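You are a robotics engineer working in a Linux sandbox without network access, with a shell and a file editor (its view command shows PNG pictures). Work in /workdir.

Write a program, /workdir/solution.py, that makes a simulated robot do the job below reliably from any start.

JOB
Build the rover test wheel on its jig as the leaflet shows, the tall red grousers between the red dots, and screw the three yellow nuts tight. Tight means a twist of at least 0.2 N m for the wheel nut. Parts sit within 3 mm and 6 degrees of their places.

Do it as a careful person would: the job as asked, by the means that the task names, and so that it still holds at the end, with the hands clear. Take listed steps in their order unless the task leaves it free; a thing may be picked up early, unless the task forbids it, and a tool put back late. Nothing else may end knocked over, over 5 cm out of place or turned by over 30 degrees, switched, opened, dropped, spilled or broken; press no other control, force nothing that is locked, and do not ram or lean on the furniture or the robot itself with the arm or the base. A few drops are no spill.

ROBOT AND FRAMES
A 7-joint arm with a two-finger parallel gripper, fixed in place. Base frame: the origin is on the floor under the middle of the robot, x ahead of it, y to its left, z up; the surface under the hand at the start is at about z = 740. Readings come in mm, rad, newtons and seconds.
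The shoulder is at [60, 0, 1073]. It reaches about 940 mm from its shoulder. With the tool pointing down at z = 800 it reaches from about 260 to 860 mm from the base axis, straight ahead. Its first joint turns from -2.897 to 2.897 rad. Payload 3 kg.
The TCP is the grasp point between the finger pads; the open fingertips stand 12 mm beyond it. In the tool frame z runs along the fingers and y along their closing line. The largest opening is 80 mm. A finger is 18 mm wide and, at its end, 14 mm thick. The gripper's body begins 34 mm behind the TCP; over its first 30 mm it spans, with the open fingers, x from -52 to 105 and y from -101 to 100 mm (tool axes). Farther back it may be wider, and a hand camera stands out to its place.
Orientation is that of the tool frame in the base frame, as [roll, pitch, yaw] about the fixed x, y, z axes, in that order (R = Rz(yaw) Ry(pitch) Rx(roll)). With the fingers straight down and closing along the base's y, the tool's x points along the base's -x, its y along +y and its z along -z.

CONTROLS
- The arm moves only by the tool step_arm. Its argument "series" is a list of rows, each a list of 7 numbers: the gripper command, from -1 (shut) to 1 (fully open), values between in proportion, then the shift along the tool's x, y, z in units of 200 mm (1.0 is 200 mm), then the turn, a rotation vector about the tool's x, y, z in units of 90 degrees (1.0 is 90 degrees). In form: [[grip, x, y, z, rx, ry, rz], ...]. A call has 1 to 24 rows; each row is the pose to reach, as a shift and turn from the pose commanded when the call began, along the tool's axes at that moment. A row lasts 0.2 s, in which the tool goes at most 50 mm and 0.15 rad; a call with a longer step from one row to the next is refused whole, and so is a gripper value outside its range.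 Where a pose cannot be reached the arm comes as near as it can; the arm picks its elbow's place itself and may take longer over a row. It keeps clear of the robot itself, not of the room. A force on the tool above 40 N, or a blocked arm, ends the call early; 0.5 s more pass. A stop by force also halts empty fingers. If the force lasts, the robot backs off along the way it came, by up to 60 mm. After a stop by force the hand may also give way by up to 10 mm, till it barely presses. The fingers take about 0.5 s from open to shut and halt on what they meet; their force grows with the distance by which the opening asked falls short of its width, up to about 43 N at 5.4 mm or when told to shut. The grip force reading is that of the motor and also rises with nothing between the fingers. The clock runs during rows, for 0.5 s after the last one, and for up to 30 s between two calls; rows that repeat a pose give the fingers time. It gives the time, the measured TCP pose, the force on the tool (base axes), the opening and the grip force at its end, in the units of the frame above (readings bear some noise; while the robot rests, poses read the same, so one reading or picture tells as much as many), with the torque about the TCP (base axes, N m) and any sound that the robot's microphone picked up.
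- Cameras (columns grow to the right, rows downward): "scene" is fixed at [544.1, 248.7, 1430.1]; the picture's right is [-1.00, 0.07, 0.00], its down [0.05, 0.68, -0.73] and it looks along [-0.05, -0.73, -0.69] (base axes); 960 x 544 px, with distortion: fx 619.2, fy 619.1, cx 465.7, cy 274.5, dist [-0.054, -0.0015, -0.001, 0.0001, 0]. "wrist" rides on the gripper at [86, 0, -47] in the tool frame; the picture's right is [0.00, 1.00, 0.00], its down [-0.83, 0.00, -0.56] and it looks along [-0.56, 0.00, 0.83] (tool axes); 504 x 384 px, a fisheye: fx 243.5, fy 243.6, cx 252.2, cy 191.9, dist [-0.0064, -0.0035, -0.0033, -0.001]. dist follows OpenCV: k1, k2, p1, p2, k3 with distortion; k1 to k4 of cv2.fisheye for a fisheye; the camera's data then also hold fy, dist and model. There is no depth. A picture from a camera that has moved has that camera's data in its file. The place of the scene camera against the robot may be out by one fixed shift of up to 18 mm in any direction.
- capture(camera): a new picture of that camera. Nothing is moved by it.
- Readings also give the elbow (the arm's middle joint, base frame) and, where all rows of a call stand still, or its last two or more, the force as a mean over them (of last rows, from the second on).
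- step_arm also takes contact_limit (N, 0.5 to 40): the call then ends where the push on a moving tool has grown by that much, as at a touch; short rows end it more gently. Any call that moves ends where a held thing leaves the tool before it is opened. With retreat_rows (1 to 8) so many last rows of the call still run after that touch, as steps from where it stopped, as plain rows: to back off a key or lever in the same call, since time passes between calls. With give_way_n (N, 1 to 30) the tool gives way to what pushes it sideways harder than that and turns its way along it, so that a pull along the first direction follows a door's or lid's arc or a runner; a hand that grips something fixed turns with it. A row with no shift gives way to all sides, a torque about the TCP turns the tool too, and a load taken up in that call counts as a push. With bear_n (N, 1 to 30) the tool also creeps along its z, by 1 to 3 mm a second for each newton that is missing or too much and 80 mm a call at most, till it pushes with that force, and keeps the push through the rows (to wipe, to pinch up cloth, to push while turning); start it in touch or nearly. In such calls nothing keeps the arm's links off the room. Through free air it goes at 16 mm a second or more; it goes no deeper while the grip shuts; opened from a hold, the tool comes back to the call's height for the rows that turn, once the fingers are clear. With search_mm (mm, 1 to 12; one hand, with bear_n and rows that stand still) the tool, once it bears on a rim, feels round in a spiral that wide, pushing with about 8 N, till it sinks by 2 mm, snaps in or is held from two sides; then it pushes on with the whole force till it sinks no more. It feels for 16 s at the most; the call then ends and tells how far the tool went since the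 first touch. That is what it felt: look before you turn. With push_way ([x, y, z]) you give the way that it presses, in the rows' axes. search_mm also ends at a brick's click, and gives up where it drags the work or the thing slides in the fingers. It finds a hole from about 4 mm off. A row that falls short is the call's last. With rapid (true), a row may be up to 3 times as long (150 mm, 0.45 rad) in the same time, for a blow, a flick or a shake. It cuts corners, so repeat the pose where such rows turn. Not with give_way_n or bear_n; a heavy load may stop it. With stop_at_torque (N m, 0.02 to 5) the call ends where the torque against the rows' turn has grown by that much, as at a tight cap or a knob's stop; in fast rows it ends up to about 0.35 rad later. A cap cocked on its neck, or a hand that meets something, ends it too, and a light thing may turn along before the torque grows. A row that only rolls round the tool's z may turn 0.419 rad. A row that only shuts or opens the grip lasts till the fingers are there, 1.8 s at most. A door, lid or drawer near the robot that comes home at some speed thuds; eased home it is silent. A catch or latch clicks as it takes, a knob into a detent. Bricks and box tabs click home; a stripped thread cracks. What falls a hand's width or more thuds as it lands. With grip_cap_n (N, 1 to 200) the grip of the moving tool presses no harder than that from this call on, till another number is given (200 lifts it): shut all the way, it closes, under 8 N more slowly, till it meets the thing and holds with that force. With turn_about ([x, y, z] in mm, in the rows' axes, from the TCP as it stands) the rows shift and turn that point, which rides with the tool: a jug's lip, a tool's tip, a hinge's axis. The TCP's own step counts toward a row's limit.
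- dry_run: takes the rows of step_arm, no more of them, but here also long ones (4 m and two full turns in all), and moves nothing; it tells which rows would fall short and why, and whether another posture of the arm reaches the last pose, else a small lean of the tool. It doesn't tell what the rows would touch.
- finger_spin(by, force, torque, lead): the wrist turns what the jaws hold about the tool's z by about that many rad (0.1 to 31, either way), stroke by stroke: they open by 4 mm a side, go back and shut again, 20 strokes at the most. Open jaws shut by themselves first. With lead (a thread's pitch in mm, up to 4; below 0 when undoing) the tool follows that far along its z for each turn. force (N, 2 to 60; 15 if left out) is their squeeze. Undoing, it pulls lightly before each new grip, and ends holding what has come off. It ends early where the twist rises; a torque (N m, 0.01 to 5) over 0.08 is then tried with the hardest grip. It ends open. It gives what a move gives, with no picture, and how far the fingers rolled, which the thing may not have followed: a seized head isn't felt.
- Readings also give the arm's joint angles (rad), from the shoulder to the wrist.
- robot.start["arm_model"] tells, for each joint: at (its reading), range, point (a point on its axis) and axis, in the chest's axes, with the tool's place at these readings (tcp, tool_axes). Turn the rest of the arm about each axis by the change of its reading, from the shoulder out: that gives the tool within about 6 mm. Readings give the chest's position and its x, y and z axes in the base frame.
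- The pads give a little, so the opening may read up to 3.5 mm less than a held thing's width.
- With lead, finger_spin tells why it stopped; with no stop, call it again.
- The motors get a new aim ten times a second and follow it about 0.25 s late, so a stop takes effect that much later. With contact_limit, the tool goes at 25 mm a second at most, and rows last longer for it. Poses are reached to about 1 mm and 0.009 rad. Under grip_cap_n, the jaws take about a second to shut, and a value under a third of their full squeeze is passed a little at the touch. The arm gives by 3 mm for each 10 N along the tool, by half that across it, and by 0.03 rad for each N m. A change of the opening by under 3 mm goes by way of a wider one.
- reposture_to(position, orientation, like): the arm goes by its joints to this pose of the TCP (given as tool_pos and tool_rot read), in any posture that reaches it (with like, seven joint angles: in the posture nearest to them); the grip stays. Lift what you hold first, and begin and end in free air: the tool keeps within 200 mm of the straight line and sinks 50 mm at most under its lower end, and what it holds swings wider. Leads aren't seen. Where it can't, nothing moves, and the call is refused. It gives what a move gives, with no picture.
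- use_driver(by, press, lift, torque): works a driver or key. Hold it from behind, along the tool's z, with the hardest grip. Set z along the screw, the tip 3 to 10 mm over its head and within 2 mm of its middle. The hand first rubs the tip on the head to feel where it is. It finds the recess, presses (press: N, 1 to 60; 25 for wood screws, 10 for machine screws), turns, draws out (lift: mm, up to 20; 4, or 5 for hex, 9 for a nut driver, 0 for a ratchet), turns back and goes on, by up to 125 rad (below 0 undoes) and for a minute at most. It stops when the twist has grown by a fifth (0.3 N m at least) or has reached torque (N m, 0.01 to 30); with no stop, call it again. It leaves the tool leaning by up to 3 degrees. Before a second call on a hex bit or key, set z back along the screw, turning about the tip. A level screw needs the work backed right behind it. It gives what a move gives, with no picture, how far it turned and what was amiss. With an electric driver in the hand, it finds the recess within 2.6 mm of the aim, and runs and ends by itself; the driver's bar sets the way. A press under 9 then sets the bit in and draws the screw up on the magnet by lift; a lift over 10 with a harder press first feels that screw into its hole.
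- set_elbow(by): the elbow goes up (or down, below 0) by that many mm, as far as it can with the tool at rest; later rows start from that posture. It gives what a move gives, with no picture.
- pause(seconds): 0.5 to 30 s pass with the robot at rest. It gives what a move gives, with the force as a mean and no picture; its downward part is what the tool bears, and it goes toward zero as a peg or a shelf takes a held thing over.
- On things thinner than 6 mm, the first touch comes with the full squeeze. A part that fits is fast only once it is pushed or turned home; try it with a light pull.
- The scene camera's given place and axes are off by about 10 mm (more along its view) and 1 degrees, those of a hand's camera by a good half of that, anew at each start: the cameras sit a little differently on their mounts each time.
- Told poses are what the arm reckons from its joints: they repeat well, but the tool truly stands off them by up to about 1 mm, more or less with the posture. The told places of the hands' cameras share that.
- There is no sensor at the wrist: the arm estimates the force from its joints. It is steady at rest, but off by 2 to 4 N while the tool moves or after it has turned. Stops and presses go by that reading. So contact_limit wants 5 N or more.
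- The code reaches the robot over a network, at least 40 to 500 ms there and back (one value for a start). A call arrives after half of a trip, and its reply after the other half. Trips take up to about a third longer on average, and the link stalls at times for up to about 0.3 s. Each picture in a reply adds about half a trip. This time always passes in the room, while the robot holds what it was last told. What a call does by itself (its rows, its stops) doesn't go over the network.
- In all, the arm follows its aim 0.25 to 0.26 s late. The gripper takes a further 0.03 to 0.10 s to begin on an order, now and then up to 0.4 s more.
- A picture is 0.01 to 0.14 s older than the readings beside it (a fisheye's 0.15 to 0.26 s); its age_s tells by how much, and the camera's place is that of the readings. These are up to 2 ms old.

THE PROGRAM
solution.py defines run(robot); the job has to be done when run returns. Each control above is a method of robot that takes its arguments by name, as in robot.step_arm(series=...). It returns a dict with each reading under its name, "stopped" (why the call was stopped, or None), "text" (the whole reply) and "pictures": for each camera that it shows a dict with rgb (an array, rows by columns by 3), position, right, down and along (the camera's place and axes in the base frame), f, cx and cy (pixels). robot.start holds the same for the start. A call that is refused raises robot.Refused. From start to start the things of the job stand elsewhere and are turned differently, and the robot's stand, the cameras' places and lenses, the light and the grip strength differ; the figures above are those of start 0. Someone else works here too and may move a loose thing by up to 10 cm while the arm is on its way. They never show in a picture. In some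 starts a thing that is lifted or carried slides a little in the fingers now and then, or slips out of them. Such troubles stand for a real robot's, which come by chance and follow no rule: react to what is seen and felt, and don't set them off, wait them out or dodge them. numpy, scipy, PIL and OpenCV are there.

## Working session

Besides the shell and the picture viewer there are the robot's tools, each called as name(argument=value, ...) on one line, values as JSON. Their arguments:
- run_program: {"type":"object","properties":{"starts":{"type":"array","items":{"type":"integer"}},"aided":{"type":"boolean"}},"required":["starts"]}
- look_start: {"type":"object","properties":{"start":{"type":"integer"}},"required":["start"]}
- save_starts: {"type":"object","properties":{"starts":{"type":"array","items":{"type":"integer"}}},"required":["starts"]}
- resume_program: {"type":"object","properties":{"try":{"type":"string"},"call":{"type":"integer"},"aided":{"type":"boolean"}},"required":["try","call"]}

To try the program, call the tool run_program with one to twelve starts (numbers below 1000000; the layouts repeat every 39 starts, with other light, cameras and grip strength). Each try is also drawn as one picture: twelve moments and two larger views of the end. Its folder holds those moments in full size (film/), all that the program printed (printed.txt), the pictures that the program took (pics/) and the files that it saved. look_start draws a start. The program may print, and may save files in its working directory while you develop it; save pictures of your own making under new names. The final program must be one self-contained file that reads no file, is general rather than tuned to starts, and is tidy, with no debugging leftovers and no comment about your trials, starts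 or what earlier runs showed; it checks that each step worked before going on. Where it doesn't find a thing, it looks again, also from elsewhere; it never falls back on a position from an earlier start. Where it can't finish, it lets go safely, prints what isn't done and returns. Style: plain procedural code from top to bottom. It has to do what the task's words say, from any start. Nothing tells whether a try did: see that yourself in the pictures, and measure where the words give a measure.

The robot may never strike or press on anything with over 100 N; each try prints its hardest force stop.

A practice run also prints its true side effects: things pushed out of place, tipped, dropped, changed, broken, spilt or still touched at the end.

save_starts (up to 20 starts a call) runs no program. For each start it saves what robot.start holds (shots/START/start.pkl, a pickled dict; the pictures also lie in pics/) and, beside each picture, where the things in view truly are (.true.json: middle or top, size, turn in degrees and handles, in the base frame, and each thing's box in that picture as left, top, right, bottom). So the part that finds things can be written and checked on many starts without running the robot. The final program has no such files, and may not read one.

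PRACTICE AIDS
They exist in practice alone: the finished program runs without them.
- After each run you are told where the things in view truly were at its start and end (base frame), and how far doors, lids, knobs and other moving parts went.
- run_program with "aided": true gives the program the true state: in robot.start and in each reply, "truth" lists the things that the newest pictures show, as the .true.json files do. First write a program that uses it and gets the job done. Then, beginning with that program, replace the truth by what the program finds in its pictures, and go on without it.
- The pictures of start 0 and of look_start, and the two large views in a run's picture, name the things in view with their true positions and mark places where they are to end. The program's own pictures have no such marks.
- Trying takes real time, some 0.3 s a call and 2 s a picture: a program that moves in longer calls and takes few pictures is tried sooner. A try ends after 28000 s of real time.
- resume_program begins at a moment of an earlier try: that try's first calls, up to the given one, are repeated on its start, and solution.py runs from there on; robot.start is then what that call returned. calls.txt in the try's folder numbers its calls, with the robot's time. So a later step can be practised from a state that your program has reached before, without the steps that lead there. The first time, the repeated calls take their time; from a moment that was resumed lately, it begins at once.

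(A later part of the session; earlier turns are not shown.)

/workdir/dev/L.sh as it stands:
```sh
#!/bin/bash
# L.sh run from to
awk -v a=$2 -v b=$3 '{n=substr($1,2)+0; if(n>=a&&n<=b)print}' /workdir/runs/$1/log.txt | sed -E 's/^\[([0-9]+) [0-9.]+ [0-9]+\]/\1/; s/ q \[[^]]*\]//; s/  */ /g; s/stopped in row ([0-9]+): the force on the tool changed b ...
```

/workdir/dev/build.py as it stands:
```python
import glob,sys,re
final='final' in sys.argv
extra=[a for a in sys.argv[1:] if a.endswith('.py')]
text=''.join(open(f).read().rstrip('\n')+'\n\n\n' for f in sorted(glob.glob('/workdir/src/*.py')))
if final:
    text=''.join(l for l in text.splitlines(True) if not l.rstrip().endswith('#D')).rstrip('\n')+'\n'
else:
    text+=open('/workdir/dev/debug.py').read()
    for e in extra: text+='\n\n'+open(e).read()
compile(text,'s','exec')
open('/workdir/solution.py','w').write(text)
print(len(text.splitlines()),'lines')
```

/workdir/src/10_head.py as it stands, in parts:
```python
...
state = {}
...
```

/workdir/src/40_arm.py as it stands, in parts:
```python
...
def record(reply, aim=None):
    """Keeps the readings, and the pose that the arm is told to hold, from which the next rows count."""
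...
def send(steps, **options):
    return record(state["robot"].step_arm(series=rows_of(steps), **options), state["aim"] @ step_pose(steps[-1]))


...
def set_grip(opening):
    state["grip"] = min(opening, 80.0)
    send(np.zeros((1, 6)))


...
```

```bash
cd /workdir && cp -r src src_022 && python3 dev/S.py 022_start4 300 560; dev/L.sh 022_start4 380 470 260
```

```text
300 - ok
342 low[507 -145 768] t0 P 0 [3 16 0 -29 400] 
356 low[487 235 762] t0 P 3 [3 16 0 104 418] T:low [487 236 762] t0 sank ok
394 nut[435 -39 758] t0 P 0 [25 38 -0 -102 304] SLIP403 PRACTICE LOST T:whee[466 4 752] t90 leads0.52 close[467 4 752] t90 p89 q0.58
456 nut[669 115 845] t0 P -0 [25 38 0 61 532] SLIP465 LOST leads0.01 leads0.02
486 nut[454 -82 758] t0 P 0 [25 38 0 54 329] SLIP495 LOST T:whee[484 -56 759] t0 leads0.72 close[484 -56 759] t0 p0 q0.53
515 nut[484 -56 759] t0 P -0 [25 38 -0 -73 353] BLOCKED hold 0.12 0.13 *0.40[3 -0 -2 -34]
557 nut[487 235 753] t0 P -0 [25 38 0 -47 412] T:whee[493 239 753] t0
plain 4
380 . [628.2 321.9 786.7] F [-2.0 1.7 2.8] op 38.4 0.0 
381 . [628.2 321.9 786.8] F [-2.1 1.3 2.1] op 38.4 0.1 
382 confirm keeper [628.05 322.2 747.36] yaw 51.5 tilt 0.1 q 0.80 [0.78 0.79] [-0.03 -0. -0.22 -0.08]
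383 . [628.4 322.2 758.4] F [0.8 -0.1 -0.8] op 38.4 0.1 
383 at grip [-0.33 0.06 -0.09 0.04 0.09 -0.24]
384 . [628.4 322.2 758.4] F [-0.6 -0.6 -2.1] op 24.9 25.2 
385 . [636.8 115.1 879.9] F [-0.7 0.6 -0.7] op 24.9 24.7 
386 . [636.8 115.2 880.1] F [0.6 0.8 -0.5] op 24.9 24.5 
387 TRUE keeper disc [637.0 116.0 870.0] yaw 30.0 tilt 0 in tool [ 0.6 0.6 10.1]
387 hold *0.65 [ 0.1 0. -0.1 -0.2] 0.65 [ 0.1 0. -0.1 -0.2] 0.65 [ 0.1 0. -0.1 -0.2]
388 . [636.9 115.3 868.0] F [-0.2 -1.9 -2.1] op 24.9 25.1 
388 over [ 0.44 -0.02 -0.02 0.14 -0.02 0.14] rise 0.0
389 . [637.6 114.7 856.3] F [-1.2 0.3 -1.3] op 24.9 24.8 
390 . [637.8 114.8 846.4] F [0.0 -0.6 -0.3] op 24.9 24.8 
390 in [ 0.66 -0.13 -0.58]
391 . [637.7 114.8 846.4] F [-0.9 -0.5 -0.7] op 38.0 0.0 
392 . [637.3 114.8 896.9] F [-0.1 0.2 0.0] op 38.0 0.0 
393 . [637.3 114.5 896.5] F [0.3 0.9 0.9] op 38.0 0.0 
394 TRUE keeper disc [638.0 115.0 837.0] yaw 30.0 tilt 0 in tool [-0. 0.8 59.5]
394 seated? keeper home 0.62 [ 0.81 -0.13 -0.66] high 0.62 [ 0.84 -0.16 -0.74 -0.17 0.07 -0.19] -> -0.7 mm
394 ===== []
394 ===== ['nut [434.85 -38.68 758.47] yaw 0.0 tilt 0.0 q 0.00']
394 plan nut [434.85 -38.68 758.47] yaw 0.0 tilt 0.0 q 0.00 cost 0.5 [ 25. 38. -0. -102. 304.]
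395 . [435.3 -39.0 846.4] F [-1.5 0.3 -1.7] op 38.0 0.1 
396 . [435.3 -39.0 846.4] F [-1.3 0.3 -2.5] op 38.0 0.1 
397 confirm nut [434.5 -38.46 758.51] yaw 0.0 tilt 0.0 q 0.57 [0.57] [-0.35 0.22 0.04 0. ]
398 . [435.0 -38.4 799.8] F [1.7 0.6 1.2] op 38.0 0.0 
399 . [434.9 -38.3 799.9] F [1.7 0.7 1.3] op 38.0 0.1 
400 confirm nut [434.58 -38.39 758.67] yaw -0.0 tilt 0.0 q 0.57 [0.57 0.52] [ 0.09 0.07 0.16 -0. ]
401 . [434.7 -38.6 771.8] F [-1.9 -1.3 1.5] op 38.0 0.2 
401 at grip [-0.24 -0. 0.07 -0.02 0.11 0.08]
402 . [434.7 -38.5 771.8] F [-1.7 -1.9 2.4] op 24.9 25.1 
403 . [529.9 25.4 885.4] F [0.6 1.5 1.8] op 0.0 19.9 stopped in row 13: the held thing left the tool; the commanded pose is now the measured one {'heard': 'thud'}
403 PRACTICE DROP nut 9 11
404 . [530.0 24.5 886.1] F [-0.6 -0.4 1.4] op 44.7 0.1 
405 . [530.0 24.5 886.1] F [-0.8 -0.1 0.9] op 0.0 19.2 
405 LOST nut [529.89 24.6 872.97] yaw -6.0 tilt 0.3 q 0.00
406 . [530.0 24.5 886.1] F [-0.5 -0.3 0.8] op 38.0 0.1 
407 . [529.6 24.8 936.5] F [-0.7 -1.0 2.0] op 38.0 0.0 
408 . [527.2 26.7 916.7] F [0.6 -1.2 2.0] op 80.0 0.0 
409 . [527.2 26.8 916.8] F [0.2 -1.4 2.3] op 80.0 0.0 
410 TRUE wheel nut [466.0 4.0 752.0] yaw -180.0 tilt 90 in tool [ 27.3 -58.8 165. ]
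411 . [526.4 21.6 916.8] F [-1.7 1.9 1.7] op 80.0 0.0 
412 . [526.4 21.6 916.9] F [-1.4 1.2 2.8] op 80.0 0.1 
414 . [531.8 20.3 917.0] F [-1.2 -1.3 2.0] op 80.0 0.0 
415 . [531.8 20.3 917.0] F [-0.6 -0.9 1.9] op 80.0 0.0 
416 leads ['nut [466.53 4.59 751.87] yaw 89.9 tilt 90.0 q 0.52' 'nut [466.43 6.02 751.84] yaw 97.6 tilt 80.9 q 0.45' 'nut [466.41 6.28 751.69] yaw 91.1 tilt 77.5 q 0.44']
417 . [451.2 32.4 838.2] F [0.1 -0.5 0.6] op 80.0 0.1 
418 . [451.3 32.4 838.4] F [0.1 -0.4 0.8] op 80.0 0.1 
420 . [493.5 21.5 838.2] F [-1.6 -0.7 2.6] op 80.0 0.1 
421 . [493.5 21.5 838.3] F [-1.2 -0.4 2.8] op 80.0 0.1 
423 . [486.5 -21.6 838.0] F [1.9 0.7 1.1] op 80.0 0.0 
424 . [486.5 -21.6 838.0] F [2.1 0.9 1.1] op 80.0 0.1 
425 close nut [466.51 4.46 751.8 ] yaw -19.1 tilt 90.2 q 0.58 pitch 89
425 found nut [466.51 4.46 751.8 ] yaw -19.1 tilt 90.2 q 0.58
425 ===== ['nut [466.51 4.46 751.8 ] yaw -19.1 tilt 90.2 q 0.00']
426 . [486.4 -21.1 970.9] F [-1.2 -0.4 0.3] op 80.0 0.1 
427 . [486.5 -20.9 969.9] F [-1.1 -0.5 1.4] op 80.0 0.1 
427 plan nut [466.51 4.46 751.8 ] yaw -19.1 tilt 90.2 q 0.00 cost 11.0 [ 25. 38. 25. 28. 352.]
428 . [469.9 11.3 969.5] F [-0.5 -1.2 3.3] op 38.5 0.0 
429 . [465.5 17.6 829.7] F [0.2 -1.3 0.7] op 38.5 0.1 
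430 . [465.6 17.6 829.9] F [-0.7 -0.6 0.8] op 38.5 0.0 
431 confirm nut [466.53 4.38 751.77] yaw -19.5 tilt 90.2 q 0.63 [0.63] [ 0.03 0.18 -0.08 0. ]
432 . [466.7 17.7 783.6] F [0.4 -0.1 0.7] op 38.5 0.0 
433 . [466.7 17.7 783.7] F [0.7 -0.3 0.4] op 38.5 0.0 
434 confirm nut [466.51 4.33 751.71] yaw -17.7 tilt 90.2 q 0.64 [0.63 0.62] [ 0.07 -0.07 -0.05 -0. ]
435 . [466.4 17.4 754.8] F [-0.2 1.6 0.3] op 38.4 0.2 
435 at grip [-0.01 0.03 0.32 -0.25 -0.11 -0.04]
436 . [466.5 17.4 754.9] F [-0.5 0.9 0.0] op 24.3 25.2 
437 . [670.0 112.1 886.2] F [-3.6 2.1 2.0] op 24.3 24.9 
438 . [669.9 112.1 886.3] F [-4.1 1.5 2.3] op 24.3 25.1 
439 . [669.9 112.1 886.2] F [-3.7 1.0 2.1] op 24.3 25.2 
440 TRUE wheel nut [669.0 115.0 873.0] yaw 121.0 tilt 0 in tool [10.7 0.1 8.2]
440 hold *0.57 [-0. -0.1 0.2 -0.4] 0.57 [ 0.1 -0.1 0.2 -0.5] 0.58 [ 0.2 -0.2 0.2 -0.6]
441 . [670.0 112.5 874.5] F [1.2 -0.8 -1.2] op 24.3 25.3 
441 over [ 0.18 -0.32 0.33 -0.17 0.11 0.04] rise 0.0
442 . [669.8 112.4 864.0] F [2.1 2.4 0.0] op 24.3 25.3 
442 in [0.05 0.2 0.2 ]
443 . [669.6 112.1 863.6] F [1.2 0.7 -0.6] op 38.3 0.1 
444 . [668.9 114.8 865.9] F [0.6 0.1 -0.9] op 38.3 0.0 
445 . [669.1 115.1 865.9] F [2.3 0.6 -2.8] op 38.3 0.1 
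446 . [669.1 115.1 865.8] F [0.4 -0.2 0.1] op 38.3 0.0 
447 . [669.1 115.3 865.8] F [-0.5 0.0 -0.3] op 24.3 25.2 
448 . [668.8 115.2 865.2] F [0.0 2.7 0.2] op 24.3 24.7 stopped in row 13: the torque grew by the amount asked; the commanded pose is now the measured one 
449 . [668.8 115.2 865.2] F [0.7 1.0 0.4] op 34.3 0.0 
450 . [668.8 115.0 863.5] F [0.5 0.3 0.9] op 38.3 0.1 {'fingers rolled': 12.566 'strokes': 5}
451 . [668.9 115.1 861.4] F [1.3 0.1 1.5] op 38.3 0.0 {'fingers rolled': 12.566 'strokes': 5}
452 . [668.8 115.3 860.4] F [-0.8 -1.6 0.8] op 38.7 0.1 {'fingers rolled': 12.566 'strokes': 7}
453 . [668.8 115.3 860.4] F [-1.3 -0.9 0.6] op 38.7 0.1 
454 . [668.6 114.8 910.9] F [0.0 0.0 0.5] op 38.7 0.0 
455 . [668.7 114.8 910.8] F [-0.6 0.3 0.3] op 38.7 0.0 
456 TRUE wheel nut [669.0 115.0 845.0] yaw 92.0 tilt 0 in tool [ 0.7 0.9 65.8]
456 seated? nut home 0.62 [ 0.18 -0.17 0.11] high 0.66 [-0.57 -0.15 0.16 -0.12 1.22 0.05] -> 0.1 mm
456 ===== ['nut [668.95 115.37 844.57] yaw 105.1 tilt 0.1 q 0.00']
456 plan nut [668.95 115.37 844.57] yaw 105.1 tilt 0.1 q 0.00 cost -0.2 [ 25. 38. 0. 61. 532.]
457 . [668.8 115.4 933.6] F [-0.9 -0.1 0.1] op 38.7 0.1 
458 . [668.7 115.4 933.5] F [-0.9 -0.2 -0.2] op 38.7 0.0 
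459 confirm nut [669.14 115.09 844.63] yaw 105.1 tilt 0.1 q 0.59 [0.6] [-0.32 -0.11 0.06 0. ]
460 . [668.9 115.0 885.5] F [0.1 0.3 0.3] op 38.7 0.0 
461 . [668.9 114.9 885.7] F [0.2 0.7 0.0] op 38.7 0.1 
462 confirm nut [669.11 115.02 844.64] yaw 105.1 tilt 0.1 q 0.60 [0.6 0.54] [-0.06 0.04 0.01 0. ]
463 . [669.9 115.5 857.3] F [0.8 -1.8 -0.6] op 38.7 0.0 
463 at grip [-0.03 -0.93 0.54 -0.06 -0.02 -0.08]
464 . [668.8 114.8 857.5] F [-2.5 -2.5 0.1] op 25.0 25.4 
465 . [669.6 116.1 888.1] F [-0.6 0.5 0.7] op 0.0 19.4 stopped in row 4: the held thing left the tool; the commanded pose is now the measured one 
465 LOST nut [669.56 116.12 875.24] yaw 105.0 tilt 0.1 q 0.00
466 . [669.5 116.1 887.8] F [-0.5 0.4 0.3] op 38.0 0.1 
467 . [669.3 116.2 937.7] F [0.9 1.1 0.7] op 38.0 0.1 
468 . [673.6 115.8 915.3] F [-0.2 -0.5 0.7] op 80.0 0.1 
469 . [673.6 115.8 915.4] F [1.1 -1.5 0.7] op 80.0 0.1 
```

```bash
cd /workdir && grep -h -E "fingers rolled|torque grew" runs/022_start*/log.txt runs/021_start*/log.txt | sed -E 's/ q \[[^]]*\]//' | cut -c1-260 | head -90
```

```text
[582 1205.5 1194]     . [669.3, 65.2, 859.2] F [0.4, 0.5, -1.4] op 38.0 0.0 the twist at the wrist rose to the torque asked for {'fingers rolled': 3.718, 'strokes': 3}
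[659 1374.5 1358]     . [621.7, 93.3, 858.8] F [0.1, 0.2, -0.7] op 38.0 0.1 the twist at the wrist rose to the torque asked for {'fingers rolled': 3.718, 'strokes': 3}
[713 1493.7 1482]     . [620.9, 37.6, 860.1] F [0.0, -1.3, -2.0] op 39.1 0.2 the twist at the wrist rose to the torque asked for {'fingers rolled': 3.979, 'strokes': 3}
[584 1123.6 1226]     . [-14.6, 669.2, 860.3] F [2.6, -0.1, -0.5] op 39.2 0.0 the twist at the wrist rose to the torque asked for {'stops so far': '2, the hardest at 40 N', 'fingers rolled': 3.927, 'strokes': 4}
[631 1211.5 1317]     . [-42.3, 621.5, 860.6] F [0.7, -0.8, 0.3] op 24.4 32.0 stopped in row 11: the torque grew by the amount asked; the commanded pose is now the measured one {'stops so far': '2, the hardest at 40 N'}
[633 1250.3 1365]     . [-42.3, 621.0, 858.7] F [0.5, 1.1, 0.7] op 38.2 0.0 the twist at the wrist rose to the torque asked for {'stops so far': '2, the hardest at 40 N', 'fingers rolled': 5.515, 'strokes': 4}
[661 1298.4 1411]     . [13.2, 621.5, 864.8] F [0.2, 0.8, -1.6] op 24.2 31.9 stopped in row 10: the torque grew by the amount asked; the commanded pose is now the measured one {'stops so far': '2, the hardest at 40 N'}
[663 1353.0 1462]     . [13.1, 620.8, 863.7] F [-0.7, 0.6, -0.8] op 38.2 0.0  {'stops so far': '2, the hardest at 40 N', 'fingers rolled': 12.566, 'strokes': 6}
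[664 1406.0 1523]     . [13.0, 621.4, 861.8] F [0.1, -0.4, -1.1] op 38.2 0.1  {'stops so far': '2, the hardest at 40 N', 'fingers rolled': 12.566, 'strokes': 6}
[665 1433.3 1567]     . [13.4, 621.5, 861.7] F [0.3, -1.5, -0.8] op 38.2 0.1 the twist at the wrist rose to the torque asked for {'stops so far': '2, the hardest at 40 N', 'fingers rolled': 4.224, 'strokes': 4}
[448 903.0 935]     . [668.8, 115.2, 865.2] F [0.0, 2.7, 0.2] op 24.3 24.7 stopped in row 13: the torque grew by the amount asked; the commanded pose is now the measured one 
[450 955.2 977]     . [668.8, 115.0, 863.5] F [0.5, 0.3, 0.9] op 38.3 0.1  {'fingers rolled': 12.566, 'strokes': 5}
[451 1007.3 1025]     . [668.9, 115.1, 861.4] F [1.3, 0.1, 1.5] op 38.3 0.0  {'fingers rolled': 12.566, 'strokes': 5}
[452 1071.5 1099]     . [668.8, 115.3, 860.4] F [-0.8, -1.6, 0.8] op 38.7 0.1  {'fingers rolled': 12.566, 'strokes': 7}
[917 2375.1 3545]     . [620.3, 87.0, 866.0] F [-0.8, 1.3, 0.5] op 24.3 24.6 stopped in row 9: the torque grew by the amount asked; the commanded pose is now the measured one 
[919 2429.2 3612]     . [620.7, 87.3, 864.9] F [2.0, 0.1, -1.1] op 38.3 0.1  {'fingers rolled': 12.566, 'strokes': 6}
[920 2481.3 3688]     . [621.2, 87.5, 863.2] F [2.2, 0.6, -0.6] op 38.3 0.1  {'fingers rolled': 12.566, 'strokes': 6}
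[921 2536.0 3775]     . [620.9, 86.7, 861.9] F [1.4, 2.5, -2.0] op 38.4 0.1  {'fingers rolled': 12.566, 'strokes': 7}
[582 1173.0 1193]     . [669.3, 65.4, 866.4] F [7.2, -0.6, 6.7] op 24.3 25.6 stopped in row 11: the torque grew by the amount asked; the commanded pose is now the measured one {'stops so far': '6, the hardest at 46 N'}
[584 1227.0 1239]     . [669.7, 65.4, 863.7] F [7.5, -2.4, 8.3] op 38.3 0.1  {'stops so far': '6, the hardest at 46 N', 'fingers rolled': 12.566, 'strokes': 6}
[585 1280.3 1289]     . [669.6, 65.5, 862.4] F [8.3, -2.6, 8.1] op 38.3 0.1  {'stops so far': '6, the hardest at 46 N', 'fingers rolled': 12.566, 'strokes': 6}
[586 1356.2 1389]     . [669.4, 65.7, 862.3] F [0.3, 2.3, 1.9] op 37.8 0.1  {'stops so far': '6, the hardest at 46 N', 'fingers rolled': 12.566, 'strokes': 9}
[647 1474.7 1498]     . [621.2, 37.2, 865.6] F [3.6, -0.9, 3.9] op 24.8 25.9 stopped in row 7: the torque grew by the amount asked; the commanded pose is now the measured one {'stops so far': '8, the hardest at 46 N'}
[649 1519.1 1534]     . [621.6, 38.4, 863.2] F [13.3, -6.3, 8.6] op 38.7 0.1  {'stops so far': '8, the hardest at 46 N', 'fingers rolled': 12.566, 'strokes': 5}
[650 1571.6 1590]     . [621.5, 37.8, 861.0] F [12.3, -6.2, 9.8] op 38.6 0.0  {'stops so far': '8, the hardest at 46 N', 'fingers rolled': 12.566, 'strokes': 5}
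[651 1608.5 1641]     . [621.6, 37.3, 860.2] F [9.1, -3.8, 4.4] op 39.3 0.0 the twist at the wrist rose to the torque asked for {'stops so far': '8, the hardest at 46 N', 'fingers rolled': 5.603, 'strokes': 4}
[571 1136.3 1242]     . [669.4, 213.8, 859.9] F [1.0, -3.6, 3.1] op 38.1 0.1 the twist at the wrist rose to the torque asked for {'fingers rolled': 3.7, 'strokes': 3}
[623 1253.5 1374]     . [621.1, 241.5, 859.2] F [2.2, -3.9, 1.8] op 39.3 0.0 the twist at the wrist rose to the torque asked for {'fingers rolled': 3.718, 'strokes': 3}
[647 1292.7 1413]     . [621.6, 186.2, 864.7] F [0.2, -2.5, 2.8] op 24.3 33.9 stopped in row 11: the torque grew by the amount asked; the commanded pose is now the measured one 
[649 1346.3 1463]     . [620.9, 186.6, 863.7] F [-0.8, -4.8, 4.0] op 38.1 0.1  {'fingers rolled': 12.566, 'strokes': 6}
[650 1398.5 1516]     . [621.3, 186.6, 863.2] F [0.6, -5.6, 3.9] op 38.1 0.1  {'fingers rolled': 12.566, 'strokes': 6}
[651 1448.7 1578]     . [621.3, 186.7, 862.1] F [0.6, -4.4, 1.8] op 38.1 0.1 the twist at the wrist rose to the torque asked for {'fingers rolled': 9.599, 'strokes': 6}
[516 1617.7 3295]     . [462.8, 554.9, 863.6] F [-0.2, -0.1, 0.1] op 24.5 45.2 stopped in row 10: the torque grew by the amount asked; the commanded pose is now the measured one 
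[518 1668.8 3377]     . [462.8, 554.7, 862.0] F [0.2, 0.1, 1.0] op 38.9 0.0 the twist at the wrist rose to the torque asked for {'fingers rolled': 10.402, 'strokes': 6}
[543 1716.2 3435]     . [409.9, 540.1, 867.5] F [-4.1, -1.5, 4.0] op 24.5 44.6 stopped in row 12: the torque grew by the amount asked; the commanded pose is now the measured one 
[545 1770.1 3497]     . [409.3, 539.6, 865.2] F [-1.2, -0.7, 2.8] op 38.4 0.1  {'fingers rolled': 12.566, 'strokes': 5}
[546 1822.8 3563]     . [408.6, 540.5, 863.8] F [-2.5, 1.0, 1.5] op 38.4 0.0  {'fingers rolled': 12.566, 'strokes': 5}
[547 1872.5 3644]     . [408.8, 539.8, 862.6] F [0.7, 0.1, 3.0] op 38.9 0.1 the twist at the wrist rose to the torque asked for {'fingers rolled': 8.447, 'strokes': 5}
[597 1993.1 3798]     . [448.1, 500.8, 862.0] F [-2.1, 1.3, 0.4] op 38.9 0.0 the twist at the wrist rose to the torque asked for {'fingers rolled': 4.136, 'strokes': 3}
```

```bash
cd /workdir && ls runs/022_start4; grep -n "finger_spin" runs/022_start4/calls.txt | cut -c1-300 | head; python3 dev/S.py 022_start9; python3 dev/S.py 022_start6 480 700
```

```text
calls.txt
film
film.png
log.txt
pics
printed.txt
solution.py
views.pkl
502:502 955.2 s finger_spin
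503:503 1007.3 s finger_spin
504:504 1071.5 s finger_spin
1005:1005 2429.2 s finger_spin
1006:1006 2481.3 s finger_spin
1007:1007 2536.0 s finger_spin
41 rim[197 503 766] t0 P -0 [17 30 -0 -89 405] sank ok
62 tall[653 481 769] t0 P 0 [3 16 0 -51 684] PRACTICE LOST T:tall[594 495 762] t0 leads0.55 close[593 496 763] t1 p-1 q0.56
94 tall[593 496 763] t1 P 7 [38 50 0 69 643] sank ok
149 low[542 396 769] t0 P 1 [3 16 0 -49 552] PRACTICE LOST T:low [418 433 762] t0 leads0.57 close[417 433 763] t0 p0 q0.58
180 low[417 433 763] t0 P 7 [26 38 0 -25 480] conf0.41/0.32 ok
199 low[595 437 769] t0 P -0 [3 16 0 -51 618] PRACTICE LOST T:low [528 443 762] t0 leads0.47 close[527 443 765] t0 p-0 q0.55
230 low[527 443 765] t0 P 9 [3 16 -30 16 527] sank ok
248 low[627 396 769] t0 P -0 [3 16 0 -43 618] T:low [680 438 768] t0 ok
267 low[679 437 769] t0 P 1 [3 16 -0 -44 685] T:low [712 397 768] t0 ok
304 low[711 396 769] t0 P 5 [26 38 -0 -130 678] conf0.48/0.38
319 low[348 382 765] t0 P 1 [3 16 0 109 390] T:low [347 382 762] t0 ok
337 keeper[273 681 749] t0 P -0 [25 38 0 134 635] hold 0.39 *0.74[2 0 0 -0] 0.74 sank ok
356 nut[488 365 759] t0 P -0 [25 38 -0 17 483] PRACTICE LOST T:whee[468 410 752] t90 leads0.49 close[467 410 754] t89 p87 q0.60
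387 nut[467 410 754] t89 P- P- P 12 [25 38 25 -150 489] 
402 nut[288 412 754] t68 P 7 [25 38 -5 -81 375] T:whee[258 414 753] t180 conf0.00/0.00 LOST leads0.65 close[257 414 755] t180 p0 q0.56
424 nut[257 414 755] t180 P- P- P- P 15 [25 38 50 -43 571] !at grip [11 -0 -10 0 -0 -0] LOST leads0.64 close[257 414 755] t180 p0 q0.58
451 nut[257 414 755] t180 P- P- P- P 13 [25 38 -30 51 396] hold 0.52 *0.72[2 0 -5 1] 0.71
466 nut[258 442 755] t90 P 11 [25 38 -25 -18 352] T:whee[247 437 752] t90 conf0.35/0.40
470 nut[248 437 755] t90 P 11 [25 38 -25 -5 350] 
522 nut[517 312 759] t0 P -0 [25 38 0 -37 475] sank ok
plain 6
480 - ok
531 nut[439 -106 759] t0 P 0 [25 38 0 28 320] PRACTICE LOST T:whee[525 -42 753] t0 leads0.77 close[526 -42 753] t3 p-3 q0.64
590 nut[670 65 846] t0 P -0 [25 38 -0 96 525] FORCE599 FORCE600 SLIP601 LOST leads0.01 leads0.02
655 nut[440 -216 759] t0 P -0 [25 38 0 -78 362] BLOCKED FORCE693
700 nut[638 245 752] t68 P 7 [25 38 5 17 562] 
plain 4
```

```bash
cd /workdir && awk '{n=substr($1,2)+0; if(n>=565&&n<=603)print}' runs/022_start6/log.txt | cut -c1-250; echo; awk '{n=substr($1,2)+0; if(n>=635&&n<=656)print}' runs/022_start6/log.txt | cut -c1-250
```

```text
[565 1143.5 1169] confirm nut [526.35 -42.23 753.11] yaw 0.3 tilt 3.3 q 0.69 [0.7] [ 0.12 -0.03  0.02  0.  ]
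[566 1147.1 1171]     . [525.3, -41.2, 793.8] F [1.9, -0.5, -0.5] op 38.2 0.0 q [-0.1  0.3  0.   2.5 -0.1  0.2 -1.3]  {'stops so far': '6, the hardest at 46 N'}
[567 1148.0 1171]     . [525.4, -41.2, 794.0] F [2.3, -1.1, -0.6] op 38.2 0.1 q [-0.1  0.3  0.   2.5 -0.1  0.2 -1.3]  {'stops so far': '6, the hardest at 46 N'}
[568 1148.0 1172] confirm nut [526.15 -42.24 753.27] yaw 0.3 tilt 3.3 q 0.62 [0.7  0.55] [-0.2  -0.01  0.18  0.  ]
[569 1150.9 1173]     . [525.6, -41.7, 766.6] F [-1.4, 1.3, 2.2] op 38.2 0.1 q [-0.1  0.4  0.   2.5 -0.1  0.2 -1.3]  {'stops so far': '6, the hardest at 46 N'}
[569 1150.9 1173] at grip [-0.1  -0.03 -0.15 -0.11  0.01  0.2 ]
[570 1152.1 1174]     . [525.6, -41.8, 766.8] F [-1.4, 1.5, 2.0] op 24.9 26.1 q [-0.1  0.4  0.   2.5 -0.1  0.2 -1.3]  {'stops so far': '6, the hardest at 46 N'}
[571 1157.7 1179]     . [669.9, 64.3, 887.6] F [-4.7, 1.0, -1.2] op 24.9 25.9 q [-0.2  0.5  0.3  2.  -0.2  0.8 -2.9]  {'stops so far': '6, the hardest at 46 N'}
[572 1158.7 1180]     . [669.9, 64.3, 887.5] F [-3.6, 2.0, -1.4] op 24.9 25.7 q [-0.2  0.5  0.3  2.  -0.2  0.8 -2.9]  {'stops so far': '6, the hardest at 46 N'}
[573 1159.8 1181]     . [669.9, 64.3, 887.5] F [-3.7, 2.3, -1.5] op 24.9 25.5 q [-0.2  0.5  0.3  2.  -0.2  0.8 -2.9]  {'stops so far': '6, the hardest at 46 N'}
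[574 1159.8 1182]   TRUE wheel nut [669.0, 64.0, 874.0] yaw -120.0 tilt 2 in tool [-0.6  0.3 13.5]
[574 1159.8 1182] hold *0.67 [-0.   0.1 -0.4 -0.1] 0.67 [ 0.   0.1 -0.4 -0. ] 0.70 [ 0.   0.  -0.4  0. ]
[575 1162.0 1184]     . [669.5, 65.2, 876.3] F [1.1, -1.8, 1.2] op 24.9 26.2 q [-0.2  0.5  0.3  2.  -0.2  0.8 -2.9]  {'stops so far': '6, the hardest at 46 N'}
[575 1162.0 1184] over [-0.12 -0.2  -0.52 -0.14 -0.12 -0.07] rise 0.0
[576 1163.6 1186]     . [669.5, 65.1, 864.8] F [-1.0, 0.6, -0.3] op 24.8 26.0 q [-0.2  0.5  0.3  2.  -0.2  0.7 -2.9]  {'stops so far': '6, the hardest at 46 N'}
[576 1163.6 1186] in [-0.11  0.1   0.03]
[577 1164.8 1187]     . [669.5, 65.0, 864.8] F [-1.0, -0.1, -0.5] op 37.8 0.2 q [-0.2  0.5  0.3  2.  -0.2  0.7 -2.9]  {'stops so far': '6, the hardest at 46 N'}
[578 1166.0 1187]     . [669.3, 65.4, 866.6] F [-1.2, 0.8, -2.3] op 37.8 0.0 q [-0.2  0.5  0.3  2.  -0.2  0.7 -2.9]  {'stops so far': '6, the hardest at 46 N'}
[579 1167.1 1188]     . [669.3, 65.2, 866.7] F [-0.2, 2.5, -1.9] op 37.8 0.1 q [-0.2  0.5  0.4  2.  -0.3  0.7 -3.1]  {'stops so far': '6, the hardest at 46 N'}
[580 1168.3 1188]     . [669.3, 65.3, 866.9] F [-0.1, -0.3, 0.1] op 37.8 0.0 q [-0.2  0.5  0.4  2.  -0.3  0.7 -3.1]  {'stops so far': '6, the hardest at 46 N'}
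[581 1169.4 1189]     . [669.4, 65.3, 867.0] F [-0.8, 0.2, -0.7] op 24.3 26.1 q [-0.2  0.5  0.4  2.  -0.3  0.7 -3.1]  {'stops so far': '6, the hardest at 46 N'}
[582 1173.0 1193]     . [669.3, 65.4, 866.4] F [7.2, -0.6, 6.7] op 24.3 25.6 q [ 0.4  0.5 -0.3  2.   0.2  0.7  0.2] stopped in row 11: the torque grew by the amount asked; the commanded pose is now the measured one {'stops so far': '6, the hardest at
[583 1174.5 1194]     . [669.4, 65.4, 866.4] F [8.3, -3.7, 7.6] op 34.3 0.0 q [ 0.4  0.5 -0.3  2.   0.2  0.7  0.2]  {'stops so far': '6, the hardest at 46 N'}
[584 1227.0 1239]     . [669.7, 65.4, 863.7] F [7.5, -2.4, 8.3] op 38.3 0.1 q [ 0.2  0.5 -0.1  2.   0.1  0.7  0.3]  {'stops so far': '6, the hardest at 46 N', 'fingers rolled': 12.566, 'strokes': 6}
[585 1280.3 1289]     . [669.6, 65.5, 862.4] F [8.3, -2.6, 8.1] op 38.3 0.1 q [ 0.2  0.5 -0.1  2.   0.   0.7  0.4]  {'stops so far': '6, the hardest at 46 N', 'fingers rolled': 12.566, 'strokes': 6}
[586 1356.2 1389]     . [669.4, 65.7, 862.3] F [0.3, 2.3, 1.9] op 37.8 0.1 q [ 0.1  0.5  0.   2.  -0.1  0.7 -2.4]  {'stops so far': '6, the hardest at 46 N', 'fingers rolled': 12.566, 'strokes': 9}
[587 1357.2 1390]     . [669.4, 65.7, 862.3] F [0.5, 1.9, 2.0] op 37.8 0.1 q [ 0.1  0.5  0.   2.  -0.1  0.7 -2.4]  {'stops so far': '6, the hardest at 46 N'}
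[588 1358.8 1391]     . [669.1, 65.9, 912.2] F [0.3, -1.0, 0.0] op 37.8 0.1 q [ 0.1  0.4  0.1  2.  -0.   0.8 -2.4]  {'stops so far': '6, the hardest at 46 N'}
[589 1359.8 1392]     . [669.2, 65.9, 912.1] F [-0.5, -0.9, 0.0] op 37.8 0.1 q [ 0.1  0.4  0.1  2.  -0.   0.8 -2.4]  {'stops so far': '6, the hardest at 46 N'}
[590 1359.8 1393]   TRUE wheel nut [669.0, 65.0, 845.0] yaw -158.0 tilt 0 in tool [-0.4  0.5 67.1]
[590 1359.8 1393] seated? nut home 0.63 [ 0.35  0.13 -0.12] high 0.66 [-0.28 -0.47 -0.2  -0.59  1.06 -0.2 ] -> -0.1 mm
[590 1359.8 1393] ===== ['nut [669.58  64.91 845.6 ] yaw 104.9 tilt 0.1 q 0.00']
[590 1359.8 1394] plan nut [669.58  64.91 845.6 ] yaw 104.9 tilt 0.1 q 0.00 cost -0.2 [ 25.  38.  -0.  96. 525.]
[591 1362.7 1395]     . [669.7, 64.5, 933.7] F [0.2, 0.0, 2.0] op 37.8 0.1 q [ 0.   0.4  0.1  2.  -0.   0.8 -2.5]  {'stops so far': '6, the hardest at 46 N'}
[592 1363.6 1395]     . [669.7, 64.6, 933.7] F [0.3, 0.0, 2.0] op 37.8 0.0 q [ 0.   0.4  0.1  2.  -0.   0.8 -2.5]  {'stops so far': '6, the hardest at 46 N'}
[593 1363.6 1396] confirm nut [669.84  64.99 845.66] yaw 104.9 tilt 0.1 q 0.67 [0.67] [ 0.01 -0.27  0.07  0.  ]
[594 1367.1 1398]     . [669.9, 64.8, 887.3] F [-1.0, 0.4, 0.2] op 37.8 0.1 q [ 0.   0.4  0.1  2.  -0.   0.7 -2.5]  {'stops so far': '6, the hardest at 46 N'}
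[595 1368.1 1399]     . [670.0, 64.8, 887.5] F [-1.0, 0.6, 0.4] op 37.8 0.0 q [ 0.   0.4  0.1  2.  -0.   0.7 -2.5]  {'stops so far': '6, the hardest at 46 N'}
[596 1368.1 1400] confirm nut [669.96  64.97 845.59] yaw 104.9 tilt 0.1 q 0.64 [0.67 0.57] [-0.06 -0.12 -0.07  0.  ]
[597 1371.0 1402]     . [669.8, 65.7, 858.2] F [1.6, 0.6, -1.0] op 37.8 0.1 q [ 0.   0.5  0.1  2.  -0.1  0.7 -2.5]  {'stops so far': '6, the hardest at 46 N'}
[597 1371.0 1402] at grip [-0.49 -0.56  0.59 -0.24 -0.15  0.11]
[598 1372.2 1404]     . [669.5, 65.2, 858.4] F [0.4, 1.3, 0.2] op 24.8 26.6 q [ 0.   0.5  0.1  2.  -0.1  0.7 -2.5]  {'stops so far': '6, the hardest at 46 N'}
[599 1373.7 1408]     . [668.7, 65.7, 861.7] F [6.4, 1.1, -4.3] op 24.6 25.9 q [ 0.   0.5  0.1  2.  -0.1  0.7 -2.5] stopped in row 2: the force on the tool passed its limit at 43 N (the readings are from after the stop); the commanded pose is now the
[600 1375.3 1412]     . [667.6, 66.4, 865.1] F [5.4, -0.3, -3.9] op 24.3 25.7 q [ 0.   0.5  0.1  2.  -0.1  0.7 -2.5] stopped in row 3: the force on the tool passed its limit at 40 N (the readings are from after the stop); the commanded pose is now th
[601 1377.1 1414]     . [667.2, 65.9, 885.9] F [0.8, 0.3, -2.5] op 0.0 20.5 q [ 0.   0.4  0.1  2.  -0.1  0.7 -2.5] stopped in row 4: the held thing left the tool; the commanded pose is now the measured one {'stops so far': '8, the hardest at 46 N'}
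[601 1377.1 1414] LOST nut [667.49  65.61 873.09] yaw 105.2 tilt 0.7 q 0.00
[602 1378.3 1415]     . [667.2, 65.8, 885.8] F [1.2, 0.6, -1.9] op 38.0 0.0 q [ 0.   0.4  0.1  2.  -0.1  0.7 -2.5]  {'stops so far': '8, the hardest at 46 N'}
[603 1379.9 1416]     . [666.8, 65.4, 935.4] F [1.3, 0.2, -2.1] op 38.0 0.1 q [ 0.   0.4  0.1  2.  -0.1  0.8 -2.5]  {'stops so far': '8, the hardest at 46 N'}

[635 1452.4 1477]   TRUE wheel nut [620.0, 38.0, 874.0] yaw -164.0 tilt 1 in tool [-0.1 -0.2 13.8]
[635 1452.4 1478] hold *0.69 [-0.2  0.1 -0.4  1.4] 0.70 [-0.1  0.1 -0.4  1.5] 0.71 [-0.2  0.1 -0.4  1.6]
[636 1454.6 1480]     . [621.5, 37.1, 875.3] F [1.0, 0.7, -1.2] op 24.3 26.4 q [ 0.4  0.4 -0.4  2.2  0.2  0.7 -3.2]  {'stops so far': '8, the hardest at 46 N'}
[636 1454.6 1480] over [ 0.23  0.28  0.12  0.04  0.32 -0.25] rise 0.0
[637 1456.2 1482]     . [621.2, 37.5, 864.4] F [0.5, 1.0, 0.5] op 24.3 25.6 q [ 0.4  0.4 -0.4  2.2  0.2  0.7 -3.2]  {'stops so far': '8, the hardest at 46 N'}
[637 1456.2 1482] in [-0.07  0.13 -0.02]
[638 1457.4 1483]     . [621.2, 37.5, 864.4] F [0.4, 1.1, 0.8] op 38.3 0.0 q [ 0.4  0.4 -0.4  2.2  0.2  0.7 -3.2]  {'stops so far': '8, the hardest at 46 N'}
[639 1458.3 1483]     . [622.4, 37.9, 867.0] F [-0.1, 0.9, 1.0] op 38.3 0.1 q [ 0.4  0.4 -0.4  2.2  0.2  0.6 -3.2]  {'stops so far': '8, the hardest at 46 N'}
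[640 1459.4 1484]     . [621.8, 37.1, 867.1] F [-1.6, -0.7, 0.5] op 38.3 0.1 q [ 0.4  0.4 -0.4  2.2  0.2  0.6 -3.4]  {'stops so far': '8, the hardest at 46 N'}
[641 1460.6 1485]     . [621.8, 37.2, 866.1] F [1.2, 0.5, -0.1] op 38.3 0.1 q [ 0.4  0.4 -0.4  2.2  0.2  0.6 -3.4]  {'stops so far': '8, the hardest at 46 N'}
[642 1461.8 1485]     . [621.7, 37.5, 866.2] F [1.2, 0.5, 0.3] op 24.8 26.1 q [ 0.4  0.4 -0.4  2.2  0.2  0.6 -3.4]  {'stops so far': '8, the hardest at 46 N'}
[643 1466.0 1490]     . [621.3, 37.9, 865.5] F [11.9, -4.9, 8.2] op 24.8 26.1 q [ 1.2  0.8 -1.1  2.1  1.   0.9  1. ]  {'stops so far': '8, the hardest at 46 N'}
[644 1467.2 1492]     . [621.3, 38.0, 865.5] F [11.8, -3.8, 7.7] op 33.7 0.0 q [ 1.2  0.8 -1.1  2.1  1.   0.9  1. ]  {'stops so far': '8, the hardest at 46 N'}
[645 1470.6 1494]     . [621.4, 38.1, 865.8] F [0.6, 0.5, -0.1] op 33.7 0.2 q [ 0.4  0.4 -0.4  2.2  0.2  0.6 -3.4]  {'stops so far': '8, the hardest at 46 N'}
[646 1471.8 1494]     . [621.7, 37.6, 866.0] F [0.7, 0.1, -0.6] op 24.8 26.3 q [ 0.4  0.4 -0.4  2.2  0.2  0.6 -3.4]  {'stops so far': '8, the hardest at 46 N'}
[647 1474.7 1498]     . [621.2, 37.2, 865.6] F [3.6, -0.9, 3.9] op 24.8 25.9 q [ 0.8  0.5 -0.8  2.2  0.6  0.7 -1.2] stopped in row 7: the torque grew by the amount asked; the commanded pose is now the measured one {'stops so far': '8, the hardest at 
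[648 1476.2 1499]     . [621.2, 37.2, 865.6] F [3.7, -1.7, 5.0] op 33.7 0.1 q [ 0.8  0.5 -0.8  2.2  0.6  0.7 -1.2]  {'stops so far': '8, the hardest at 46 N'}
[649 1519.1 1534]     . [621.6, 38.4, 863.2] F [13.3, -6.3, 8.6] op 38.7 0.1 q [ 0.8  0.5 -0.7  2.2  0.5  0.7  1.9]  {'stops so far': '8, the hardest at 46 N', 'fingers rolled': 12.566, 'strokes': 5}
[650 1571.6 1590]     . [621.5, 37.8, 861.0] F [12.3, -6.2, 9.8] op 38.6 0.0 q [ 0.7  0.4 -0.6  2.2  0.4  0.6  2. ]  {'stops so far': '8, the hardest at 46 N', 'fingers rolled': 12.566, 'strokes': 5}
[651 1608.5 1641]     . [621.6, 37.3, 860.2] F [9.1, -3.8, 4.4] op 39.3 0.0 q [ 0.5  0.4 -0.5  2.2  0.3  0.6  1. ] the twist at the wrist rose to the torque asked for {'stops so far': '8, the hardest at 46 N', 'fingers rolled': 5.603, 'strokes': 4}
[652 1610.0 1643]     . [621.6, 37.3, 860.2] F [8.7, -4.3, 4.7] op 38.3 0.1 q [ 0.5  0.4 -0.5  2.2  0.3  0.6  1. ]  {'stops so far': '8, the hardest at 46 N'}
[653 1611.6 1644]     . [621.0, 37.3, 910.1] F [10.0, -4.7, 6.7] op 38.3 0.1 q [ 0.6  0.3 -0.5  2.2  0.2  0.7  1.1]  {'stops so far': '8, the hardest at 46 N'}
[654 1612.6 1644]     . [621.0, 37.6, 909.8] F [9.9, -4.5, 6.4] op 38.3 0.1 q [ 0.6  0.3 -0.5  2.2  0.2  0.7  1.1]  {'stops so far': '8, the hardest at 46 N'}
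[655 1612.6 1645]   TRUE wheel nut [621.0, 38.0, 845.0] yaw 158.0 tilt 0 in tool [ 1.1 -0.1 64.8]
[655 1612.6 1645] seated? nut home 0.56 [-0.04  0.55  0.11] high 0.55 [0.57 0.23 0.42 0.18 0.92 0.17] -> 0.1 mm
[655 1612.6 1645] ===== ['nut [ 440.23 -216.25  758.86] yaw -0.0 tilt 0.0 q 0.00']
[655 1612.6 1646] plan nut [ 440.23 -216.25  758.86] yaw -0.0 tilt 0.0 q 0.00 cost -0.2 [ 25.  38.   0. -78. 362.]
[656 1618.7 1649]     . [439.7, -216.6, 847.2] F [10.9, -5.4, 6.6] op 38.3 0.0 q [ 0.2  0.2 -0.7  2.6  0.3  0.4  0.3]  {'stops so far': '8, the hardest at 46 N'}
```

```bash
cd /workdir && sed -n 495,510p runs/022_start4/calls.txt; cat > dev/x_torque.py <<'EOF'
def run(robot):
    state.update(robot=robot, grip=38.0, mount=np.zeros(6), things=[], held=None, lost=None)
    record(robot.start)
    def show(tag, r):
        print(tag, r['tool_pos'], np.round(r['tool_rot'], 3), 'T', r['torque'], 'F', r['contact_force'], 'op', r['opening'], r['grasp_force'], 'q7', r['joint angles'][6], r['stopped'], r.get('heard'), r.get('fingers rolled'), r.get('strokes'))
    print(robot.start['text'])
    show('start', robot.start)
    show('pause', record(robot.pause(seconds=1)))
    for k in range(2):
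        set_grip(0)
        show('shut', record(robot.pause(seconds=1), state['aim']))
        for j in range(8):
            show('roll', send([np.r_[0, 0, 0, 0, 0, np.radians(a)] for a in (2, 4)]))
        r = record(robot.pause(seconds=1), state['aim']); show('held', r); print(r['text'])
        set_grip(38)
        show('open', record(robot.pause(seconds=1), state['aim']))
    for tq in (0.22, 0.26, 0.3, 0.35):
        r = record(robot.finger_spin(by=3, force=60, torque=tq, lead=1.0))
        show('spin %.2f' % tq, r)
        print(r['text'])
EOF
python3 dev/build.py dev/x_torque.py
```

```text
495 892.6 s step_arm
496 895.6 s step_arm
497 897.2 s step_arm
498 898.4 s step_arm
499 899.7 s step_arm
500 903.0 s step_arm
501 904.3 s step_arm
502 955.2 s finger_spin
503 1007.3 s finger_spin
504 1071.5 s finger_spin
505 1072.5 s step_arm
506 1074.1 s step_arm
507 1075.1 s step_arm
508 1075.6 s capture
509 1076.4 s dry_run
510 1078.5 s step_arm
1507 lines
```

resume_program(try="022_start4", call=505, aided=true)

```text
start 4: the program ran to its end; ended at 1198 s after 31 calls; force stops 0; side effects: none; picture: runs/023_start4/film.png
truly, at the start (base frame, mm): hub flange middle [782.0, 136.0, 752.0], turned -71.0 degrees; slotted rim middle [458.0, 164.0, 765.0], turned -96.0 degrees; tall grouser middle [511.0, -93.0, 768.0], turned 0.0 degrees; low grouser middle [506.0, -41.0, 768.0], turned 0.0 degrees; low grouser middle [506.0, -145.0, 768.0], turned 0.0 degrees; tall grouser middle [579.0, -145.0, 768.0], turned 0.0 degrees; low grouser middle [573.0, -41.0, 768.0], turned 0.0 degrees; low grouser middle [573.0, -93.0, 768.0], turned 0.0 degrees; tall grouser middle [645.0, -40.0, 768.0], turned 0.0 degrees; low grouser middle [640.0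, -92.0, 768.0], turned 0.0 degrees; low grouser middle [640.0, -144.0, 768.0], turned 0.0 degrees; keeper disc middle [628.0, 322.0, 748.0], turned 82.0 degrees; wheel nut middle [435.0, -39.0, 759.0], turned 90.0 degrees; wheel nut middle [454.0, -83.0, 759.0], turned 129.0 degrees; wheel nut middle [436.0, -149.0, 759.0], turned 90.0 degrees; parts board middle [540.0, -93.0, 748.0], turned -90.0 degrees
truly, at the end (base frame, mm): slotted rim middle [637.0, 115.0, 803.0], turned -89.0 degrees; tall grouser middle [704.0, 117.0, 805.0], turned 1.0 degrees; low grouser middle [649.0, 55.0, 805.0], turned -79.0 degrees; low grouser middle [580.0, 93.0, 805.0], turned -160.0 degrees; tall grouser middle [605.0, 56.0, 805.0], turned -119.0 degrees; low grouser middle [685.0, 77.0, 805.0], turned -39.0 degrees; low grouser middle [579.0, 135.0, 805.0], turned 161.0 degrees; tall grouser middle [602.0, 173.0, 805.0], turned 121.0 degrees; low grouser middle [647.0, 177.0, 805.0], turned 82.0 degrees; low grouser middle [684.0, 157.0, 805.0], turned 41.0 degrees; keeper disc middle [638.0, 115.0, 836.0], turned 30.0 degrees; wheel nut middle [669.0, 115.0, 845.0], turned 86.0 degrees; wheel nut middle [454.0, -83.0, 759.0], turned 129.0 degrees; wheel nut middle [436.0, -149.0, 759.0], turned 90.0 degrees; wheel leaflet middle [945.0, 99.0, 873.0], turned -90.0 degrees; parts board middle [540.0, -93.0, 748.0], turned -90.0 degrees
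.9, 2.6, -0.3] op 38.7 0.1 q7 -0.848 None None None None
spin 0.22 [669.3, 115.5, 860.1] [ 3.13  0.02 -2.37] T [-0.09, -0.28, -0.1] F [-1.5, 0.4, 0.2] op 39.3 0.0 q7 -0.539 the twist at the wrist rose to the torque asked for None 0.314 2
t: 1122.9
tool_pos: [669.3, 115.5, 860.1]
tool_rot: [3.133, 0.021, -2.367]
contact_force: [-1.5, 0.4, 0.2]
mean force: [-1.59, 0.02, 0.71]
torque: [-0.09, -0.28, -0.1]
opening: 39.3
grasp_force: 0.0
joint angles: [0.038, 0.501, 0.15, 1.962, -0.084, 0.674, -0.539]
elbow: [283.0, 20.9, 1310.9]
chest position: [-0.0, 0.0, 1073.1]
chest axes: [[1.0, 0.0, 0.0], [0.0, 1.0, 0.0], [0.0, 0.0, 1.0]]
fingers rolled: 0.314
strokes: 2
stopped: the twist at the wrist rose to the torque asked for
spin 0.26 [669.1, 115.3, 860.0] [ 3.14  0.02 -2.39] T [-0.08, -0.14, -0.22] F [-1.2, 0.2, 0.3] op 38.3 0.1 q7 -0.511 the twist at the wrist rose to the torque asked for None 0.035 2
t: 1135.2
tool_pos: [669.1, 115.3, 860.0]
tool_rot: [3.136, 0.021, -2.393]
contact_force: [-1.2, 0.2, 0.3]
mean force: [-1.31, 0.42, 0.33]
torque: [-0.08, -0.14, -0.22]
opening: 38.3
grasp_force: 0.1
joint angles: [0.045, 0.499, 0.145, 1.965, -0.086, 0.668, -0.511]
elbow: [282.0, 22.0, 1311.1]
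chest position: [-0.0, 0.0, 1073.1]
chest axes: [[1.0, 0.0, 0.0], [0.0, 1.0, 0.0], [0.0, 0.0, 1.0]]
fingers rolled: 0.035
strokes: 2
stopped: the twist at the wrist rose to the torque asked for
spin 0.30 [668.9, 115.3, 860.4] [3.13 0.   2.9 ] T [0.01, 0.25, 0.22] F [0.3, -1.3, 1.5] op 38.4 0.1 q7 0.391 None None 3.002 6
t: 1171.8
tool_pos: [668.9, 115.3, 860.4]
tool_rot: [3.129, 0.003, 2.899]
contact_force: [0.3, -1.3, 1.5]
mean force: [0.24, -0.77, 1.31]
torque: [0.01, 0.25, 0.22]
opening: 38.4
grasp_force: 0.1
joint angles: [0.237, 0.496, -0.052, 1.96, 0.054, 0.679, 0.391]
elbow: [278.0, 48.0, 1312.0]
chest position: [-0.0, 0.0, 1073.1]
chest axes: [[1.0, 0.0, 0.0], [0.0, 1.0, 0.0], [0.0, 0.0, 1.0]]
fingers rolled: 3.002
strokes: 6
spin 0.35 [668.9, 116.1, 860.7] [ 3.14 -0.02  2.  ] T [-0.03, 0.15, 0.35] F [-0.9, -1.1, 1.7] op 38.8 0.0 q7 1.18 None None 3.002 4
t: 1197.9
tool_pos: [668.9, 116.1, 860.7]
tool_rot: [3.14, -0.016, 2.0]
contact_force: [-0.9, -1.1, 1.7]
mean force: [-1.39, -0.94, 1.41]
torque: [-0.03, 0.15, 0.35]
opening: 38.8
grasp_force: 0.0
joint angles: [0.436, 0.515, -0.26, 1.948, 0.222, 0.707, 1.18]
elbow: [272.9, 75.8, 1309.0]
chest position: [-0.0, 0.0, 1073.1]
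chest axes: [[1.0, 0.0, 0.0], [0.0, 1.0, 0.0], [0.0, 0.0, 1.0]]
fingers rolled: 3.002
strokes: 4
```

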